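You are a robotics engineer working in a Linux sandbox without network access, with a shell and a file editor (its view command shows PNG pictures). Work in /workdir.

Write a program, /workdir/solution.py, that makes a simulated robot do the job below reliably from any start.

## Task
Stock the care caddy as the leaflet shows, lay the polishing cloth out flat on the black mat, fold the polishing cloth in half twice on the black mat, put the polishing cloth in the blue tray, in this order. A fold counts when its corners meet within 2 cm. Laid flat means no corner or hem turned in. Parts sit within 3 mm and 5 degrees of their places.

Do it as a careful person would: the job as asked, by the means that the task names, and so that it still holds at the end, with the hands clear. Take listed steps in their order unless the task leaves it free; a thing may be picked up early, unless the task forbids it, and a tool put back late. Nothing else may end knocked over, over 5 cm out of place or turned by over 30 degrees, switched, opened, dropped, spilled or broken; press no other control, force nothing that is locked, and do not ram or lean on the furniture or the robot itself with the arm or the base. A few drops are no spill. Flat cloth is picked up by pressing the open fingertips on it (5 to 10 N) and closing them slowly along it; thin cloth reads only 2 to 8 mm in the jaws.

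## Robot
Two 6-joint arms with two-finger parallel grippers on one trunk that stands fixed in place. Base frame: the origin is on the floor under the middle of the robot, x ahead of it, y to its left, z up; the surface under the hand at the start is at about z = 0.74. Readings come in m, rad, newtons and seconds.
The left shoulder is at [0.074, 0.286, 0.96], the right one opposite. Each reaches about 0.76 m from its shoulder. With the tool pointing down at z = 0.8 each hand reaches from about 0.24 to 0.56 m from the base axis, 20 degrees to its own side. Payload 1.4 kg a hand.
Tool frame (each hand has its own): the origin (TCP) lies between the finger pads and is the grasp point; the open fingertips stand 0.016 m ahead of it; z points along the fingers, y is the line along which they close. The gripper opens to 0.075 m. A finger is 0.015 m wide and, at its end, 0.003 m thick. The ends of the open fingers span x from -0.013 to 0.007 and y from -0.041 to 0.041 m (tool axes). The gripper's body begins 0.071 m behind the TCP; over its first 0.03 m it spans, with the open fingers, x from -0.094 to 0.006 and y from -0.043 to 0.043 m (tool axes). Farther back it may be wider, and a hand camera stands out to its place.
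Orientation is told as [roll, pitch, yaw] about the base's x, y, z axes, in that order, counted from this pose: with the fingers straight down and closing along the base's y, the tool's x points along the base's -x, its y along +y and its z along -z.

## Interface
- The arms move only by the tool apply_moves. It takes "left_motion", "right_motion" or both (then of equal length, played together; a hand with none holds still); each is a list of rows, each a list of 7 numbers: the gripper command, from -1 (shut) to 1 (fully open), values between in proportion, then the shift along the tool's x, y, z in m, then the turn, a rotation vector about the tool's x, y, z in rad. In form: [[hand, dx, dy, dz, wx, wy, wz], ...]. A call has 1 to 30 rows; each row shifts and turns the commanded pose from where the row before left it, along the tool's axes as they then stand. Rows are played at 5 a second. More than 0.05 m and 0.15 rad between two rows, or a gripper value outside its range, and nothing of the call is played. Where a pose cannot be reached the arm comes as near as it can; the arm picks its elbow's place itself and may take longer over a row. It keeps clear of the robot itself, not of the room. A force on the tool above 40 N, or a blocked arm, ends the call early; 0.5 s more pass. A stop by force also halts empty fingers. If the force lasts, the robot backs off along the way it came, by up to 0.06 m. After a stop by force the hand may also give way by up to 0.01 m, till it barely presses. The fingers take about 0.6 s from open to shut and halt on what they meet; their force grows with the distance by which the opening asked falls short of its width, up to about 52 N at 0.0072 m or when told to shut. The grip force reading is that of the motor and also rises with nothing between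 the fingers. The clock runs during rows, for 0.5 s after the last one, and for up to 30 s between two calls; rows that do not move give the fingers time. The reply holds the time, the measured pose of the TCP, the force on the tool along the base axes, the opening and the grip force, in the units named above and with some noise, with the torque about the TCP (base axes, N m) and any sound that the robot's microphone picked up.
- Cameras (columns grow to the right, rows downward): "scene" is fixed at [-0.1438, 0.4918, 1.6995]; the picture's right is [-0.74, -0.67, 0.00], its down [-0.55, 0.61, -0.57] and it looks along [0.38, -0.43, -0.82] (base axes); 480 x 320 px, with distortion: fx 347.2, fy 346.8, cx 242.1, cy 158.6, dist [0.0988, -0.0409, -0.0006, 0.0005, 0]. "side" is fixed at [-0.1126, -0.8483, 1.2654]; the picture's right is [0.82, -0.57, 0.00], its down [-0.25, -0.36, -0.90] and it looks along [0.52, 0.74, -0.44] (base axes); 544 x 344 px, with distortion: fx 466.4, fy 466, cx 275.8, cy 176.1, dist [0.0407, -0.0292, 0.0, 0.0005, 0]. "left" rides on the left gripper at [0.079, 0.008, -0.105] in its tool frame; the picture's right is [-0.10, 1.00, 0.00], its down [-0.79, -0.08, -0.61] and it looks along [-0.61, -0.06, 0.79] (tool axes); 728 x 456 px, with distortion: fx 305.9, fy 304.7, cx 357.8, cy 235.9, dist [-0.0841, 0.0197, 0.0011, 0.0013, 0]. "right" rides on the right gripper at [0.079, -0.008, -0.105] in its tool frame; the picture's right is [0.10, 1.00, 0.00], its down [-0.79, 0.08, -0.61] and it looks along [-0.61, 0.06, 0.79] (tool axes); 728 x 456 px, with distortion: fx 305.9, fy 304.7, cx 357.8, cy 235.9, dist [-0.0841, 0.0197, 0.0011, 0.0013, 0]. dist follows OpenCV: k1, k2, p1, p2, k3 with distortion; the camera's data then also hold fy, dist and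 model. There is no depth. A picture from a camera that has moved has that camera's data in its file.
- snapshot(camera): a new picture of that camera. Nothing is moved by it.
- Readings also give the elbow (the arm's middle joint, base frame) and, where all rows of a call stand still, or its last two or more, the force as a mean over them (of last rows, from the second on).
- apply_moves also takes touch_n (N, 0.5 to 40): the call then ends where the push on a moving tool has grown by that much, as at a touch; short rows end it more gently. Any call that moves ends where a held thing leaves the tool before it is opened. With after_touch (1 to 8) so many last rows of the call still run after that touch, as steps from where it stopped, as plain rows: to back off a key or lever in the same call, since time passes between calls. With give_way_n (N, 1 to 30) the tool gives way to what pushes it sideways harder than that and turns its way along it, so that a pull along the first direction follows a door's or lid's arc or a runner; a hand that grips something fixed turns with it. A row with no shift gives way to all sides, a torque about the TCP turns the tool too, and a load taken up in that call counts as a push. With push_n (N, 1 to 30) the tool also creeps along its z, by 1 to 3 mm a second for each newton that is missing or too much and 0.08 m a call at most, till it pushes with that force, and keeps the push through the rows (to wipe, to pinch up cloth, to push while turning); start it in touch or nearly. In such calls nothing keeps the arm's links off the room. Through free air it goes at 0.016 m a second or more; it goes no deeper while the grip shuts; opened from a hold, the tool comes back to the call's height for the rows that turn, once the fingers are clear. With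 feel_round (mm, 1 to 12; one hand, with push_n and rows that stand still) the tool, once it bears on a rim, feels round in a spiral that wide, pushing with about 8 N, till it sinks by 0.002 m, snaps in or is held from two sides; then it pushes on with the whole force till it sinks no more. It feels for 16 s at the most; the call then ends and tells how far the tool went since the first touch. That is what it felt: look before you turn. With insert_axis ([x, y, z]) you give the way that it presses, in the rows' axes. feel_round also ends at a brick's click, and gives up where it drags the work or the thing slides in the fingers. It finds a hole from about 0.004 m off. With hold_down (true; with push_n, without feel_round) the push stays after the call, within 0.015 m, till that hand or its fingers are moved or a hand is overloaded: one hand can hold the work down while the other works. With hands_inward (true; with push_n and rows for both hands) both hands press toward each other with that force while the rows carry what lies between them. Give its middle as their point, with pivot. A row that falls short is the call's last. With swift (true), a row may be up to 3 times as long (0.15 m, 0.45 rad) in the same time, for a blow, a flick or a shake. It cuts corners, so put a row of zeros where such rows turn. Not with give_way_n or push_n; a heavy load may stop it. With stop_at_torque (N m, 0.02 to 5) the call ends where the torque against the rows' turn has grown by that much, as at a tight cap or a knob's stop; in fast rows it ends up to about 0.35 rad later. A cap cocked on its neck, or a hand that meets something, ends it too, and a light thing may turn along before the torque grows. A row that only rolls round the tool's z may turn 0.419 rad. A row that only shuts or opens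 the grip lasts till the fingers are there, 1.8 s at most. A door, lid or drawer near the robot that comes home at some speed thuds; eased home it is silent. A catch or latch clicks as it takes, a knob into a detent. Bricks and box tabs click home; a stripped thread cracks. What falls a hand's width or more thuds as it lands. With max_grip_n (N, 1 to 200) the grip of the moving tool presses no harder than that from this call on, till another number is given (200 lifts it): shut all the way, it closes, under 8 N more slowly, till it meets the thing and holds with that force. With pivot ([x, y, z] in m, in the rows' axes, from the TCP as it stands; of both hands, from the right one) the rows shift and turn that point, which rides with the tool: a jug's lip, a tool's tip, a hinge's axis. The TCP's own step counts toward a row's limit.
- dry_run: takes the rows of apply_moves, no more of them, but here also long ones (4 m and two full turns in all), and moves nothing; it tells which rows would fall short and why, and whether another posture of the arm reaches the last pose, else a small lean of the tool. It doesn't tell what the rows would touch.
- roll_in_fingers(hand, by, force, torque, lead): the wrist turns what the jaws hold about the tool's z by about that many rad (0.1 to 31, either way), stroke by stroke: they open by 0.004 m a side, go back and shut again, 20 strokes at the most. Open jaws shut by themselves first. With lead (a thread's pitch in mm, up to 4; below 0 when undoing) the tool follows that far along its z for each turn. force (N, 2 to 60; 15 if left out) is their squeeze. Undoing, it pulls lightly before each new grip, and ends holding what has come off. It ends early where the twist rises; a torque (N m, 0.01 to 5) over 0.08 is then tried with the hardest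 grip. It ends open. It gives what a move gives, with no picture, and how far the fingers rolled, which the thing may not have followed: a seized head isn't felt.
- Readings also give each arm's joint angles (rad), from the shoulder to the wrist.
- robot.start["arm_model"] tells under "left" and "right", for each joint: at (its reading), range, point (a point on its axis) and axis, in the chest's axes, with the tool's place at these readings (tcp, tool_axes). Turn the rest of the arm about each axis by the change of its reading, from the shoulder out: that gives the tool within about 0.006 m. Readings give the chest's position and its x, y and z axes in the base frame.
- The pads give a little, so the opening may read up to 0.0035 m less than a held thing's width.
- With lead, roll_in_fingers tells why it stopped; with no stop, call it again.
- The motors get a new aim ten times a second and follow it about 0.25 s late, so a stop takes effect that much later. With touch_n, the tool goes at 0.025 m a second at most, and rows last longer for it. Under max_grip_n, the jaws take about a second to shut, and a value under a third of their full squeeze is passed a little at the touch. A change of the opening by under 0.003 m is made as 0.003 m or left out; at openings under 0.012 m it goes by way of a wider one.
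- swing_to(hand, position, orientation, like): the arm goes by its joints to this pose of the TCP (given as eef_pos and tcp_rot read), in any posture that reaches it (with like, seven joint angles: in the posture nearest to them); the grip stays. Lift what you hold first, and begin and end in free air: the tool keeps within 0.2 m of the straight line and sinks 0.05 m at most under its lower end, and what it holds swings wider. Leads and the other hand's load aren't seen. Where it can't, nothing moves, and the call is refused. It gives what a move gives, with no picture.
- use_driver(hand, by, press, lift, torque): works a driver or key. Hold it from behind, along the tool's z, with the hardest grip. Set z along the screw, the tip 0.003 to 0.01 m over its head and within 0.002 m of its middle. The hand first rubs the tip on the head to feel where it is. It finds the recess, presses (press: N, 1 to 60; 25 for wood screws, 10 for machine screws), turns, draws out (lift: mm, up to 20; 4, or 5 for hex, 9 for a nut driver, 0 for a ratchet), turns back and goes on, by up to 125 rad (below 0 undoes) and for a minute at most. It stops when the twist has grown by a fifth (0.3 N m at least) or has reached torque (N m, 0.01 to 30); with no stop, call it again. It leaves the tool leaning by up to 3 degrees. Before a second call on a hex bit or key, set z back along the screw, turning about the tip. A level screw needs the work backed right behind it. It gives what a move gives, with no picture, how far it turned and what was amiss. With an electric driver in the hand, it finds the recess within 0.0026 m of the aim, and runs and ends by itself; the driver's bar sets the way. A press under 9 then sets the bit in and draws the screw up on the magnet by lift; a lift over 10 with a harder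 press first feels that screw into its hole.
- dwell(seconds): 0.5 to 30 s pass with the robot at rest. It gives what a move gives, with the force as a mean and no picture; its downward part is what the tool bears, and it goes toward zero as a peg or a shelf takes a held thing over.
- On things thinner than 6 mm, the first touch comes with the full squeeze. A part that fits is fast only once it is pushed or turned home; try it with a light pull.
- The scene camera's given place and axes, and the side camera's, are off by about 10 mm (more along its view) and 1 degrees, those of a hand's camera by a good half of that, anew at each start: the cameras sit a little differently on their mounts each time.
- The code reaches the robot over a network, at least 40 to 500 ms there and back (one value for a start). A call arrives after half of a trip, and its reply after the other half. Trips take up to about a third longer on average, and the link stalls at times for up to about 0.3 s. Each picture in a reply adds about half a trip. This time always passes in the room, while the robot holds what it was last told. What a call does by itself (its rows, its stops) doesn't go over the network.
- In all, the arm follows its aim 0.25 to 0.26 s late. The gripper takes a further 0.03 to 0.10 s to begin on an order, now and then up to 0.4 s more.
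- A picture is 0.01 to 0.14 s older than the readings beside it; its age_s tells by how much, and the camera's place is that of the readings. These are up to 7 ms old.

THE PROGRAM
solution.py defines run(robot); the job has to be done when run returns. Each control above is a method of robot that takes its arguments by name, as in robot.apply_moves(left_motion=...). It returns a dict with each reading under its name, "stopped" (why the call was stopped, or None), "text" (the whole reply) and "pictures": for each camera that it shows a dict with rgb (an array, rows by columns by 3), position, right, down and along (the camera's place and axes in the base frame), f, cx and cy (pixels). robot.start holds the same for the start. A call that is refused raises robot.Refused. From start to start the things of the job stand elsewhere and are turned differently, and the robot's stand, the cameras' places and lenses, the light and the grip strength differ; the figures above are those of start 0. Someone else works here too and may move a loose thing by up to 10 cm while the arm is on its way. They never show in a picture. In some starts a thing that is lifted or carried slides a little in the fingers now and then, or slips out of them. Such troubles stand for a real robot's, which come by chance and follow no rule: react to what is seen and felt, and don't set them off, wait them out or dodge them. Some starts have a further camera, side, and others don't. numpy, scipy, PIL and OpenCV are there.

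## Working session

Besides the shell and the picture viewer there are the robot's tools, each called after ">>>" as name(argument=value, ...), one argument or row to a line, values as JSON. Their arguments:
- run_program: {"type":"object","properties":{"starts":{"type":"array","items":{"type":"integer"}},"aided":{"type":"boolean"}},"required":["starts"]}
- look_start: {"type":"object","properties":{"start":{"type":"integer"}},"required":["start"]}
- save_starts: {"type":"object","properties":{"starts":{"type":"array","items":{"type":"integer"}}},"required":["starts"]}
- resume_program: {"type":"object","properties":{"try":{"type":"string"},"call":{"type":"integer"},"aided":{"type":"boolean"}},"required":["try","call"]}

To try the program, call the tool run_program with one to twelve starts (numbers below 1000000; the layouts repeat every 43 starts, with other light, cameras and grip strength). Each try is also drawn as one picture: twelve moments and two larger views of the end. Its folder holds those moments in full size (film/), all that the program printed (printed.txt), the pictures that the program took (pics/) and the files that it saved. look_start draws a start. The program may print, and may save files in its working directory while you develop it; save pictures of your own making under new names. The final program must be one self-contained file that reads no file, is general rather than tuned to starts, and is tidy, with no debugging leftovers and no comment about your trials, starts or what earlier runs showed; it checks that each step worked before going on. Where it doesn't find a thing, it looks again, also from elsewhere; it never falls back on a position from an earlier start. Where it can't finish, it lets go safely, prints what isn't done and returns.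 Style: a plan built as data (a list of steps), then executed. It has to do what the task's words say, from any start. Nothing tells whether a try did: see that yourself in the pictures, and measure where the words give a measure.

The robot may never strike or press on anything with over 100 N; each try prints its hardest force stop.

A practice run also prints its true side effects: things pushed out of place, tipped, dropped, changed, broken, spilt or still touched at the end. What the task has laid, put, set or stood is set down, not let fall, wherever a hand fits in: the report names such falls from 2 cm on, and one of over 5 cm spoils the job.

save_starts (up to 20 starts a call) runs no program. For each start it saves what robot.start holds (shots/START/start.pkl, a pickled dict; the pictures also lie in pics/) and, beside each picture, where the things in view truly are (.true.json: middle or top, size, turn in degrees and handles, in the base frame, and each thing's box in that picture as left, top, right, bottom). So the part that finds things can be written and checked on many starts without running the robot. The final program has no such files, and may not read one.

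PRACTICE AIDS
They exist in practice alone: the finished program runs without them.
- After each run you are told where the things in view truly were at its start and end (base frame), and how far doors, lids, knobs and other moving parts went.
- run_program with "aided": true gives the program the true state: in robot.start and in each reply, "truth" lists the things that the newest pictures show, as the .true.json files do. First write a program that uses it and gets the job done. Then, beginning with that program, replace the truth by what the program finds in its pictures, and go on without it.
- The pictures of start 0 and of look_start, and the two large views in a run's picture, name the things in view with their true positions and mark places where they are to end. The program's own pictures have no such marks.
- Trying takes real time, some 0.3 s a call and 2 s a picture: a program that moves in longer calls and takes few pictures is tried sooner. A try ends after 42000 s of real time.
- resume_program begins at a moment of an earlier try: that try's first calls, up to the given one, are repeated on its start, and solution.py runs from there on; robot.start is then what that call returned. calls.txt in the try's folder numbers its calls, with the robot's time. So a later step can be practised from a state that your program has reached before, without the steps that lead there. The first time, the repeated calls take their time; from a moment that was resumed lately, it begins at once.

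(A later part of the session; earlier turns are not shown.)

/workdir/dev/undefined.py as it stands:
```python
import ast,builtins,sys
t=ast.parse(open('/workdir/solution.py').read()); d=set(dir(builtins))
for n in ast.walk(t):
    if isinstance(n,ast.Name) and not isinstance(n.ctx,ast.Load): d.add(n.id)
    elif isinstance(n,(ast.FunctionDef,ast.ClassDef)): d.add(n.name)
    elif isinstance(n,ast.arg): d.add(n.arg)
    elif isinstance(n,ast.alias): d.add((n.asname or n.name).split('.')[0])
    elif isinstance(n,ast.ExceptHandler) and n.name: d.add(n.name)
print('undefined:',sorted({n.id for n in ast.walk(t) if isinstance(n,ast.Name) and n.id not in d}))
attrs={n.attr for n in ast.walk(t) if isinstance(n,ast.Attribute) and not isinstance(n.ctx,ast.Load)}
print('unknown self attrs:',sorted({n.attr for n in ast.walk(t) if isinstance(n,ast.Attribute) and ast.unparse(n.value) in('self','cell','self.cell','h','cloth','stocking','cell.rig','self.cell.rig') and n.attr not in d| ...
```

```bash
cd /workdir && wc -l src/*.py && cat dev/x_dev.py && cat dev/resume.txt | tail -5 && cat dev/mk.sh
```

```text
   170 src/a_base.py
   187 src/b_motion.py
   202 src/c_view.py
   213 src/d_landmarks.py
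   106 src/e_calibration.py
    87 src/e_room.py
   242 src/f_cell.py
   143 src/g_cloth_sight.py
   257 src/h_cloth_hands.py
   153 src/i_part_sight.py
   425 src/j_stocking.py
   272 src/k_spreading.py
   279 src/l_folding.py
    73 src/m_plan.py
  2809 total

I = lambda v: str((np.array(v)*1000).round().astype(int).tolist()).replace(' ', '')
def corners(): return np.array(TR()['own_corners'])
def label(g):
    if not isinstance(g, Grasp) or not TR(): return g if not isinstance(g, Grasp) else '?'
    d = np.linalg.norm((corners() - g.tip)[:, :2], axis=1); return f"{np.argmin(d)}{'' if np.sort(d)[1] > 0.035 else '+'}" if d.min() < 0.022 else '-'
def short_trace(): return ' | '.join(l.strip()[-70:] for l in traceback.format_exc().splitlines() if ('File' in l and 'solution' in l) or 'Error' in l)[-500:]
def state(h, t):
    if h.quad is None: return
    k = corners(); D = np.linalg.norm(k[:, None]-k[None], axis=2); f, q = h.seen, h.quad; more = ''
    if f.area > 0.06 or t[0] != 'S':
        ids = [int(np.argmin(np.linalg.norm(k-p, axis=1))) for p in q.corners]
        more = f"sides {I(q.sides)} fill {q.fill:.3f} dent {I(q.dent)} yaw {math.degrees(q.yaw):.0f} "
        if t[0] == 'S': more += f"off {I((q.middle-h.best_place())[:2])} miss {I(q.missing)} blunt {I(q.blunt)} true {I([(k[i]-p)@w for i, p, w in zip(ids, q.corners, q.inwards)])} z {I(k[ids, 2]-0.744)}"
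        else: more += f"box {I(q.box)} mat {int(h.on_mat())} " + (f"at {I(k - np.r_[k.mean(0)[:2], MAT_Z])} MAX {D.max()*1000:.0f} xy {np.linalg.norm((k[:, None]-k[None])[..., :2], axis=2).max()*1000:.0f}" if D.max() < 0.12 else "MEET " + str({f'{i}{j}': int(D[i, j]*1000) for i in range(4) for j in range(i) if D[i, j] < 0.12}).replace(' ', '').replace("'", '') + f" z {I(k[:, 2] - MAT_Z)} xy {I((k - q.middle)[:, :2])}")
        if t[0] == 'T': more += f" tray {I(np.abs(h.in_tray_axes(f.outline)).max(0))} mid {I(h.in_tray_axes(f.middle))} top {TR()['top_z']}"
    say('STATE', t, f"open {TR()['lies_open']} area {f.area:.4f}", more); checkpoint(h.cell, h)
def checkpoint(c, h=None):
    os.makedirs('ck', exist_ok=True)
    st = {k: v for k, v in c.rig.robot.start.items() if k != 'pictures'}
    if not os.path.exists('ck/start.pkl'): pickle.dump(dict(st, pictures={s: c.rig.robot.start['pictures'][s] for s in SIDES}), open('ck/start.pkl', 'wb'))
    more = dict(things={n: (type(t).__name__, t.__dict__) for n, t in c.room.things.items()}, tray=c.tray.place, caddy=c.caddy.place)
    if h is not None and hasattr(h, 'mem'): more['h'] = dict(mem=h.mem); more['quad'] = {k: v for k, v in h.quad.__dict__.items() if isinstance(v, (np.ndarray, float, int, list))}
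    k = _STATE['stocking']; more['loose'] = [p.name for p in k.loose]; more['poses'] = {p.name: v for p, v in k.poses.items()}
    pickle.dump(dict(hands={s: {k: v for k, v in h.__dict__.items() if k != 'arm'} for s, h in c.hands.items()}, errors={s: a.errors for s, a in c.arms.items()},
                     sightings=pickle.dumps([]), mat=c.mat.place, truth=dict(_STATE['truth']), calls=_STATE['calls'], **more), open(f"ck/{_STATE['calls']}.pkl", 'wb'))
def parts_by_truth(c):
    for p in PARTS:
        if TR(p.name): c.room.things[p.name] = p.post(standing(at_height(TR(p.name)['centre'], TR(p.name)['foot_top_z'][0])))
_KINDS = {'lay the': 'S', 'find the polishing': 'S', 'fold the polishing cloth in half again': 'G', 'fold the': 'F', 'put the': 'T'}
def kind(step): return next((v for k, v in _KINDS.items() if step.name.startswith(k)), None)
def begin(step):
    _STATE['n'] = _STATE.get('n', -1) + (kind(step) is not None); _STATE['label'] = f"{kind(step)}{_STATE['n']}" if kind(step) else ''
    tag(('over ' if step.name.startswith('find the pol') else 'do ') + _STATE['label'] if kind(step) else 'survey' if step.name.startswith('find') else 'stock')
def tag(t): _STATE['tag'] = 'over ' + _STATE['label'] if t == 'over' else t
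def after(step):
    if kind(step) and TR(): state(_STATE['cloth'], _STATE['label'])
    elif not kind(step) and _STATE['cell'].caddy is not None: checkpoint(_STATE['cell'])
_WORDS = next((l.split()[1:] for l in open('/workdir/dev/resume.txt') if l.strip() and l.split()[0] == os.path.basename(os.getcwd())[:3]), [])
def first_step(plan):
    c, h, k = _STATE['cell'], plan[6].actions[0][1].__self__, plan[1].put_down.__self__; _STATE.update(cloth=h, stocking=k)
    if _WORDS == ['cloth']:
        tag('survey'); c.survey(); parts_by_truth(c); return 6
    if not _WORDS: return 0
    d = pickle.load(open(f'/workdir/runs/{_WORDS[0]}/ck/{_WORDS[1]}.pkl', 'rb'))
    for s in SIDES: 'probe' in _WORDS[2] or c.hands[s].__dict__.update(d['hands'][s]); c.arms[s].errors = d['errors'][s]
    c.mat, c.tray, c.caddy = Mat(d['mat']), Tray(d['tray']), Caddy(d['caddy']); _STATE['truth'] = d['truth']; _STATE['calls'] = d['calls']
    for n, (cls, x) in d['things'].items(): t = globals()[cls].__new__(globals()[cls]); t.__dict__.update(x); c.room.things[n] = t
    h.__dict__.update(d.get('h', {}))
    if 'quad' in d: h.quad = Quad.__new__(Quad); h.quad.__dict__.update(d['quad'])
    if 'loose' in d: k.loose = [p for p in PARTS if p.name in d['loose']]; k.poses = {p: d['poses'][p.name] for p in PARTS if p.name in d['poses']}
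    def look(t='S'): _STATE['label'] = t + 'r'; tag('over'); h.find_in_tray() if t == 'T' else h.find(); state(h, t + 'r'); tag('do')
    def upto(n): del plan[n:]
    for n in ' '.join(_WORDS[2:]).split(';'):
        try: result = eval(n, dict(globals(), c=c, h=h, k=k, look=look, plan=plan, upto=upto))
        except Exception: say('ERROR', short_trace()); result = None; break
    return result if type(result) is int else len(plan)
def probe(h, places):
    c = h.cell; x, y, _ = h.middle
    c.travel({side: c.stance(side, [max(x - 0.06, 0.27), y + hand.sign * 0.21, 1.06], -hand.sign * 0.9) for side, hand in h.hands.items()}, dict.fromkeys(SIDES, OPEN_WIDTH), rest=1)
    class Done(Exception): pass
    def stop(poses, *a): raise Done(str({s: (round(math.degrees(heading(p[:3, 1]))) - 90, round(math.degrees(math.acos(-p[2, 2])))) for s, p in poses.items()}))
    h.hover = stop
    for dx, dy, yaw in places:
        q = h.quad = Quad.__new__(Quad); q.yaw = math.radians(yaw); q.middle = h.best_place() + [dx, dy, 0.003]
        q.corners = q.middle + 0.2 * level(q.yaw + np.radians([-135, -45, 45, 135]))
        try: h.fold_once()
        except Done as e: say('ok', dx, dy, yaw, e)
        except Hindered as e: say('no', dx, dy, yaw)
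STOPS, BESIDE, SHRINK, SHORT, WATCH, DEEP, ROLL, MODE = [], 0.024, 0.012, 0.047, True, 0.022, 0.35, 'D'
def nearest_truth(p):
    if not TR(): return ''
    d = p - corners(); return [I(x) for x in d[np.argsort(np.linalg.norm(d, axis=1))[:2]]]
SPARE, XE = 0.0, 0.325
AT = 0.052
def span(h):
    if not TR(): return np.zeros(2)
    k = corners(); o = np.argsort(k[:, 1]); pairs = [(a, b) for a in sorted(o[:2]) for b in o[2:] if (a - b) % 2]
    return np.array([apart(k[a], k[b]) for a, b in pairs][:2])
STRIP, INSIDE, NEAR, SLACK, RUN, FARLEAN, NEARLEAN = 0.012, 0.005, 0.011, 0.002, 0.18, 14, 0.22
HIGH, LAST, LEANS, INSET, UNDER, STROKE, BACK, WIPE = 1.0, 125, 0.9, 0.024, 0.032, 1.0, 0.016, (0.038, 0.055)
def stage(h, sides, name):
    if not TR() or not WATCH or (WATCH is not True and name not in WATCH): return
    t = _STATE.get('tag'); tag('st ' + name); [h.cell.look(s) for s in sides[:1]]; tag(t); k = corners(); o = np.mean([h.cell.tips(s) for s in sides], axis=0)
    say('   ST', name, *[f'{i}:' + I(k[i] - at_height(o, MAT_Z)) for i in range(4)], 'z', I(o[2] - MAT_Z), 'w', I([h.hands[s].width*10 for s in sides]), 'top', I(TR()['top_z'] - MAT_Z), 'F', h.hands[sides[0]].force.round(0))
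def knob(**k): globals().update(k)
_run = run
def run(robot):
    robot = Spy(robot)
    if len(_WORDS) > 1: robot.start = pickle.load(open(f'/workdir/runs/{_WORDS[0]}/ck/start.pkl', 'rb'))
    try: _run(robot)
    except Exception: say('CRASH', short_trace())
    say('END')
158 153_start5 146 look('F');farstrip(h);nearp(h,ry=0,rl=22,inset=10);checkpoint(c,h);lay2(h,stops=(3,),rolls=(0,0.2),end=0.14);look('G')
159 118_start5 123 look();knob(WATCH=False);h.fold_once();knob(WATCH=True);look('F');h.fold_again();look('G')
160 153_start5 146 look('F');h.fold_again();look('G')
161 153_start5 146 look('F');h.fold_again();look('G');h.put_away();look('T')
162 cloth
#!/bin/bash
cd /workdir; cat src/*.py "$@" > solution.py; python3 -m py_compile solution.py && wc -l solution.py; python3 dev/undefined.py; date
```

```bash
cd /workdir && cat src/l_folding.py
```

```text
def rolled(axes, toward, roll):
    """These axes, tipped so that the fingers point that way by this angle, or by each of several."""
    return rot(np.multiply.outer(roll, np.cross(toward, UP))) @ axes


class Folding(Spreading):
    """Folding the flat cloth twice, and putting it away."""

    # The way of the fingers as they lay the doubled cloth down, as (distance before the end, height, roll).
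    LAYING = [(0.215, 0.18, 0.35), (0.215, 0.14, 0.7), (0.13, 0.11, 0.7), (0.07, 0.07, 0.6), (0.03, 0.032, 0.5), (0.0, 0.012, 0.4)]
    HEMS, HEM_WIDTH, HEM_INSET = {"left": [2, 3], "right": [0, 1]}, 0.038, 0.017
    EDGE_ROLL, JAWS = 1.05, 0.045
    HEEL, ASIDE = FINGER_TIP[0], 0.96

    def is_halved(self):
        quad = self.quad
        return self.on_mat() and quad.fill > 0.93 and 0.13 < quad.box.min() < 0.156 and 0.275 < quad.size[1] < 0.3

    def is_bundle(self):
        """Whether the cloth has about the shape that two folds give it."""
        return 0.015 < self.seen.area < 0.024 and self.quad.fill > 0.78 and self.quad.box.max() < 0.18

    def is_quartered(self):
        return self.is_bundle() and self.on_mat() and self.quad.fill > 0.92 and self.quad.box.max() < 0.153

    def in_tray_axes(self, points):
        return apply(inverse(level_frame(self.cell.tray.place)), points)[..., :2]

    def is_over_tray(self):
        return self.is_bundle() and np.abs(self.in_tray_axes(self.seen.middle)).max() < 0.07

    def is_in_tray(self):
        return self.is_bundle() and np.abs(self.in_tray_axes(self.seen.outline)).max() < Tray.half[0] + 0.003

    def edge_middle(self, side, near, inward):
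        """The middle of the cloth's edge near a point, from a close picture."""
        cloth, across = self.close_up(side, near + 0.04 * inward, 0.2), np.cross(UP, inward)
        offsets = cloth.outline[cloth.free] - near
        depth, aside = offsets @ inward, offsets @ across
        edge = (np.abs(aside) < 0.045) & (np.abs(depth) < 0.045)
        start = np.median(depth[edge]) if edge.sum() > 10 else np.nan
        ends = [(np.abs(depth - start - 0.05) < 0.028) & (sign * aside > 0.03) for sign in (-1, 1)]
        if min(end.sum() for end in ends) < 15:
            raise Hindered("the cloth is not where it was seen")
        right, left = [np.polyfit(depth[end] - start, aside[end], 1)[1] for end in ends]
        return at_height(near + start * inward + (left + right) / 2 * across, MAT_Z)

    def let_slip(self, sides, way, wipe=0.038):
        """Opens the fingers a little, and draws them off the cloth's edge so that they lay it flat."""
        self.cell.set_grips(dict.fromkeys(sides, grip_for(0.018)), 3)
        self.cell.shift(dict.fromkeys(sides, wipe * way), speed=0.06)
        self.lift_off(sides)

    def hem_tracks(self, side, hem):
        """Tracks on which a hand lifts the cloth by the middle of a side hem, and lays it down square to the robot."""
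        cell, quad, sign = self.cell, self.quad, self.hands[side].sign
        inward = level(quad.yaw - sign * math.pi / 2)
        point = at_height(hem + self.HEM_INSET * inward, MAT_Z)
        end = np.array([max(self.middle[0] - 0.135, XE), self.best_place()[1] + sign * (apart(point, quad.middle) + 0.005), MAT_Z])
        stations = [(point + rise * UP, quad.yaw, 0.0) for rise in (0.07, 0.13, 0.18)]
        stations += [(end + [back, 0, rise], 0.0, roll) for back, rise, roll in self.LAYING]
        tracks = []
        for askew, lean in itertools.product((0.0, 0.2, 0.4), (0.15, 0.27, 0.0)):
            turn = -sign * (math.pi / 2 - askew)
            first = with_tips_at(point, tool_axes(quad.yaw + turn, lean))
            if cell.room_at(side, first, self.HEM_WIDTH) > 0.002:
                poses = [cell.leaning(side, spot, rolled(tool_axes(yaw + turn, lean), level(0.0), roll), width=0.01) for spot, yaw, roll in stations]
                if not any(pose is None for pose in poses):
                    tracks.append(Track(side, Grasp(point, inward), 3 * askew + abs(lean - 0.15), [first] + poses))
        return tracks

    def pinch_hems(self, tracks):
        """Each hand pinches its hem in the middle; one that misses tries again."""
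        self.hover({track.side: track.poses[0] for track in tracks}, self.HEM_WIDTH, 0.11)
        for _ in range(3):
            poses = {}
            for track in tracks:
                middle = self.edge_middle(track.side, track.grasp.point, track.grasp.inward)
                poses[track.side] = with_tips_at(middle + self.HEM_INSET * track.grasp.inward + SPARE * level(self.quad.yaw), track.poses[0][:3, :3])
            held = self.pinch(poses, self.HEM_WIDTH, self.FORCE, 0.022)
            tracks = [track for track in tracks if track.side not in held]
            if not tracks:
                return
            self.cell.move({track.side: self.cell.above(track.side, track.poses[0], 0.09) for track in tracks},
                           {track.side: grip_for(self.HEM_WIDTH) for track in tracks}, rest=2)
        raise Hindered("the cloth did not come up in the fingers")

    def fold_once(self):
        """Both hands lift the cloth by the middles of its side hems, and lay it down with the fold toward the robot."""
        team = self.pick(self.teams({side: self.hem_tracks(side, self.quad.corners[self.HEMS[side]].mean(axis=0)) for side in SIDES}, 8))
        self.pinch_hems(team); stage(self, SIDES, 'pinched')
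        spare = (apart(*[self.cell.tips(side) for side in SIDES]) - apart(*[track.grasp.point for track in team])) / 2
        ways = {track.side: [shifted(pose, -spare * track.grasp.inward) for pose in track.poses[1:]] for track in team}
        for a, b in itertools.pairwise([0] + STOPS + [9]): self.carry({s: w[a:b] for s, w in ways.items()}); stage(self, SIDES, f'lay{b}')
        self.let_slip(SIDES, level(math.pi))

    def tilted(self, points, inward, roll, leans=(0.17, 0.35, 0.0, 0.52, -0.17), width=0.02):
        """The left hand's axes, rolled toward inward by as nearly this much as it can, with which it can be at all these points."""
        changes, leans = np.radians(np.arange(-45, 61, 5)), np.array(leans)
        axes = np.array([rolled(tool_axes(heading(inward) + math.pi / 2, lean), inward, roll + changes) for lean in leans])
        fitting = np.all([self.cell.room_at("left", with_tips_at(point, axes), width) > 0.003 for point in np.atleast_2d(points)], axis=0)
        if not fitting.any():
            raise Hindered("the hands cannot get at the cloth there")
        costs = np.abs(changes) + 0.6 * np.abs(leans - leans[0])[:, None]
        return axes[fitting][np.argmin(costs[fitting])]

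    def sight_corner(self, side, i):
        """A corner of the cloth, as this hand's camera shows it from where it is."""
        near = self.quad.corners[i]
        corner = self.close_up(side, near, 0.12).corner(near, self.quad.inwards[i], 0.033)
        if corner is None:
            raise Hindered("the cloth is not where it was seen")
        say('   corner', i, I(corner - near), 'less truth', nearest_truth(corner))
        return at_height(corner, MAT_Z)

    @staticmethod
    def astride(edge, axes, width):
        """The pose with these axes whose lower fingertip is at this point."""
        return with_tips_at(edge - (width / 2 + 0.003) * axes[:, 1], axes)

    def edge_beyond(self, heel, ahead):
        """How far the cloth's far edge lies beyond the left fingers' heels, as they stand on it or next to it."""
        cloth = Footprint([self.cell.look("left")], heel, 0.06, heel[2], step=0.0005)
        depth, aside = (cloth.outline[cloth.free] - heel).dot(np.column_stack([ahead, np.cross(UP, ahead)])).T
        near = (np.abs(aside) < 0.04) & (np.abs(depth) < 0.03)
        if near.sum() < 30:
            raise Hindered("the cloth is not where it was seen")
        say('      edge', I(np.percentile(depth[near], [5, 30, 50, 70, 95]) * 10))
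        return np.percentile(depth[near], 30)

    def stand_on_edge(self, pose, ahead, inset):
        """Sets the left fingers' heels down lightly, again and again till they stand this far inside the edge and in line with the pose."""
        cell, left, aim = self.cell, np.cross(UP, ahead), pose
        for _ in range(5):
            cell.move({"left": [raised(aim, 0.026), raised(aim, -0.004)]}, speed=0.1, rest=1)
            heel = apply(cell.pose("left"), self.HEEL); tag('edge')
            deep, aside = self.edge_beyond(heel, ahead) - inset, (heel - apply(pose, self.HEEL)) @ left; tag('do')
            say('   stand', I(heel - apply(pose, self.HEEL)), 'deep', I(deep * 10), 'aside', I(aside * 10), 'tilt', I(cell.pose('left')[2, 1] - pose[2, 1]), 'F', self.hands['left'].force.round(1))
            if self.hands["left"].force[2] < 2 and heel[2] > MAT_Z + 0.0042:
                aim = raised(aim, -0.004)
            elif abs(deep) < 0.002 and abs(aside) < 0.004:
                break
            else:
                aim = shifted(aim, 0.8 * (deep * ahead - aside * left))

    def right_end(self, far, ahead):
        """How far to the right of a point of the far edge the cloth reaches there."""
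        left = np.cross(UP, ahead)
        cloth = self.close_up("right", far - 0.12 * left, 0.08)
        depth, aside = (cloth.outline[cloth.free] - far).dot(np.column_stack([ahead, left])).T
        return -np.min(aside[depth > -0.02], initial=0.0)

    def pinch_strip(self, far, near, ahead):
        """The left hand pinches the bare strip in its middle with the heels of its leaning fingers, and rolls out of the other's way."""
        cell, yaw, left = self.cell, heading(ahead), np.cross(UP, ahead)
        poses = [frame(axes, far - axes @ self.HEEL) for axes in tool_axes(yaw, np.radians(np.arange(FARLEAN, 43, 4)))]
        beyond = 0.02 * (level(cell.radial("left", far)) + UP)
        pose = next((pose for pose in poses if cell.room_at("left", shifted(pose, beyond), 0.04) > 0.002), None)
        if pose is None:
            raise Hindered("the hands cannot get at the cloth there")
        over = cell.above("left", shifted(pose, -0.02 * ahead), 0.09)
        cell.travel({"left": over, "right": cell.stance("right", near + [0.03, -0.18, 0.16], yaw)}, {"left": self.HEM_WIDTH, "right": self.WIDTH}, rest=1)
        tag('st hover'); view = self.view_of_mat("left"); tag('do')
        slip = view.mount @ inverse(view.pose) @ view.tool; say('   lean', round(math.degrees(math.acos(-pose[2, 2]))), 'slip', I(tips_of(pose @ slip) - tips_of(pose)), I(rotvec((pose @ slip)[:3, :3] @ pose[:3, :3].T)))
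        pose, inset = shifted(pose @ slip, -(INSIDE + 0.003) * ahead), INSIDE
        for _ in range(3):
            self.stand_on_edge(pose, ahead, inset)
            self.bear({"left": pose}, self.FORCE); tag('st pressed'); say('   inside', I(10 * self.edge_beyond(apply(cell.pose('left'), self.HEEL), ahead)), 'F', self.hands['left'].force.round(1), 'tilt', I(cell.pose('left')[2, 1] - pose[2, 1]))
            tag('end'); before = self.right_end(far, ahead); k0 = span(self); tag('do')
            held = self.gather({"left": frame(pose[:3, :3], cell.pose("left")[:3, 3])}, self.HEM_WIDTH, 0.016); stage(self, ["left"], 'far')
            tag('end'); drawn = before - self.right_end(far, ahead); tag('do'); k1 = span(self); say('   held', held, 'end', I(before), 'drawn', I(drawn), 'true', I(k0 - k1))
            if held and (drawn > 0.006 if not TR() else (k0 - k1).min() > 0.012):
                tips = at_height(cell.tips("left"), MAT_Z + 0.018)
                return cell.move({"left": with_tips_at(tips, rolled(tool_axes(yaw, 0.12), -left, self.ASIDE))}, speed=0.1, rest=1)
            if held:
                cell.shift({"left": -0.014 * ahead - 0.004 * UP}, speed=0.05, rest=1, persist=True)
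            inset += 0.0 if held else 0.0025
            cell.set_grips({"left": grip_for(self.HEM_WIDTH)}, 3)
            cell.shift({"left": 0.025 * UP}, speed=0.1); stage(self, ["left"], 'again')
        raise Hindered("the cloth did not come up in the fingers")

    def pinch_fold(self, near, ahead):
        """The right hand pinches the fold midway between its ends."""
        cell, left, axes = self.cell, np.cross(UP, ahead), tool_axes(heading(ahead), NEARLEAN)
        for _ in range(2):
            cell.move({"right": with_tips_at(near + 0.065 * UP, axes)}, {"right": grip_for(self.WIDTH)}, rest=1)
            tag('st near'); cloth = self.close_up("right", near + 0.06 * ahead, 0.2); tag('do')
            ends = [self.tip_in(cloth, near + sign * 0.135 * left, sign * left - ahead) for sign in (-1, 1)]
            middle = np.mean(ends, axis=0)
            depth, aside = (cloth.outline[cloth.free] - middle).dot(np.column_stack([ahead, left])).T
            edge = np.median(depth[(np.abs(np.abs(aside) - 0.025) < 0.012) & (np.abs(depth) < 0.045)])
            band = np.abs(depth - edge - 0.11) < 0.012
            say('   near', I(middle - near), 'edge', I(edge), 'ends', I(apart(*ends)), 'far ends', I([aside[band].min(), aside[band].max()]), 'hand', I(cell.tips('left') - middle))
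            if self.pinch({"right": with_tips_at(at_height(middle + (edge + NEAR) * ahead, MAT_Z), axes)}, self.WIDTH, self.FORCE, 0.018):
                return
        raise Hindered("the cloth did not come up in the fingers")

    def fold_again(self):
        """Both hands lift the halved cloth by the middles of its long edges, and lay it down with the new fold toward the tray."""
        cell, ahead = self.cell, level(self.quad.yaw)
        far, near = [at_height(self.quad.corners[ends].mean(axis=0), MAT_Z) for ends in ([1, 2], [0, 3])]
        self.pinch_strip(far, near, ahead)
        self.mem = dict(near=near, ahead=ahead); checkpoint(self.cell, self); del self.mem; say('CK')
        self.pinch_fold(near, ahead); stage(self, ['right'], 'pinched')
        self.mem = dict(near=near, ahead=ahead); checkpoint(self.cell, self); del self.mem; say('CK')
        self.lay_over()

    def lay_over(self):
        cell, left = self.cell, level(math.pi / 2)
        poses = {side: cell.pose(side) for side in SIDES}
        middle, span = np.mean([cell.tips(side) for side in SIDES], axis=0), cell.tips("left") - cell.tips("right")
        end = at_height([middle[0], np.clip(0.1, self.middle[1] - 0.01, self.middle[1] + 0.15)], MAT_Z)
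        stations = [(at_height(middle, MAT_Z + rise), share) for rise, share in ((0.07, 0.0), (0.13, 0.0), (0.175, 0.5))]
        stations += [(end - min(back, RUN) * left + rise * UP, 1.0) for back, rise, _ in self.LAYING]
        ways = {}
        for side, pose in poses.items():
            turns = [rot(-share * heading(span) * UP) for _, share in stations]
            offset = self.hands[side].sign * (apart(span, np.zeros(3)) - SLACK) / 2 * level(heading(span))
            ways[side] = [cell.leaning(side, point + turn @ offset, rot(-share * self.quad.yaw * UP) @ pose[:3, :3], width=0.01) for (point, share), turn in zip(stations, turns)]
            say('   ', side, [None if p is None else round(math.degrees(gap(p, pose)[1])) for p in ways[side]])
        if any(pose is None for way in ways.values() for pose in way):
            raise Hindered("the hands cannot get at the cloth there")
        for a, b in itertools.pairwise([0, 3, 9]): self.carry({s: w[a:b] for s, w in ways.items()}); stage(self, ['right', 'left'], f'lay{b}')
        self.let_slip(SIDES, left)

    def take_edge(self, edge, inward):
        """Slides the left hand's lower finger under the folded cloth's rounded edge, while the other comes straight down on it."""
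        cell = self.cell
        axes = self.tilted([edge + depth * inward + 0.022 * UP for depth in (-0.01, 0.025)], inward, self.EDGE_ROLL, width=self.JAWS)
        over, before = [self.astride(edge - back * inward + rise * UP, axes, self.JAWS) for back, rise in ((0.03, 0.04), (0.02, 0.0))]
        cell.travel({"left": over}, {"left": self.JAWS})
        cell.move({"left": before}, speed=0.12, rest=1)
        stage(self, ["left"], 'before')
        slant, widths = abs(axes[:, 1] @ inward), np.linspace(self.JAWS, 0, 8)
        poses = [self.astride(edge + (UNDER - STROKE * slant * width) * inward - 0.002 * UP, axes, width) for width in widths]
        cell.move({"left": poses[0]}, speed=0.06, rest=1); stage(self, ["left"], 'under')
        cell.rig.play({"left": [(cell.arms["left"].reading_for(pose), grip_for(width)) for pose, width in zip(poses, widths)]})
        cell.set_grips({"left": -1.0}); stage(self, ["left"], 'shut')
        if not self.holds("left"):
            cell.move({"left": over}, {"left": grip_for(self.JAWS)})
            raise Hindered("the cloth's edge did not come between the fingers")

    def find_tray(self):
        view = self.cell.look_at("left", self.cell.tray.place, 0.04, 0.26)
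        self.cell.tray = self.cell.find(Tray, "left", [view], ndimage.binary_dilation(view.cached(clothiness) > 0.7, iterations=4))
        return view

    def find_in_tray(self):
        view = self.find_tray()
        self.seen = self.look_round(at_height(self.cell.tray.place, MAT_Z), [view])
        if self.seen.area < 0.006 or not self.seen.free.all():
            return self.find()
        self.quad = Quad(self.seen)

    def centre_in_tray(self):
        middle = at_height(self.cell.tray.place, MAT_Z)
        off = (self.seen.middle - middle) * [1, 1, 0]
        self.drag(["left"], self.seen.middle - 0.035 * unit(off), -off)

    def put_away(self):
        """The left hand takes the folded cloth by its second fold, and draws it over the rim into the tray."""
        cell, quad = self.cell, self.quad
        self.find_tray()
        inward, beside = level(quad.yaw - math.pi / 2), (quad.corners[3] - quad.corners[2]) / 2
        point = at_height(quad.corners[2] + beside, MAT_Z + 0.01)
        self.hover({"left": with_tips_at(point, self.tilted(point, inward, 0.0))}, 0.07, 0.09)
        fold = self.sight_corner("left", 2) + beside
        along = level(wrap(cell.tray.place[2], math.pi / 2) + math.pi / 2)
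        end = at_height(cell.tray.place, MAT_Z) + 0.06 * along
        stations = [(fold + 0.02 * inward + 0.045 * UP, inward, 0.9)] + [(end - back * along + rise * UP, -along, roll) for back, rise, roll in (
            (0.15, 0.055, 0.6), (0.05, 0.05, 0.3), (0.0, 0.03, 0.2), (0.0, 0.018, 0.2))]
        way = [with_tips_at(point, self.tilted(point, toward, roll)) for point, toward, roll in stations]
        self.take_edge(fold, inward)
        self.carry({"left": way[:2]}, 0.1); stage(self, ["left"], 'rim')
        self.carry({"left": way[2:]}, 0.1); stage(self, ["left"], 'in')
        cell.set_grips({"left": grip_for(0.03)}, 3)
        self.lift_off(["left"])
```

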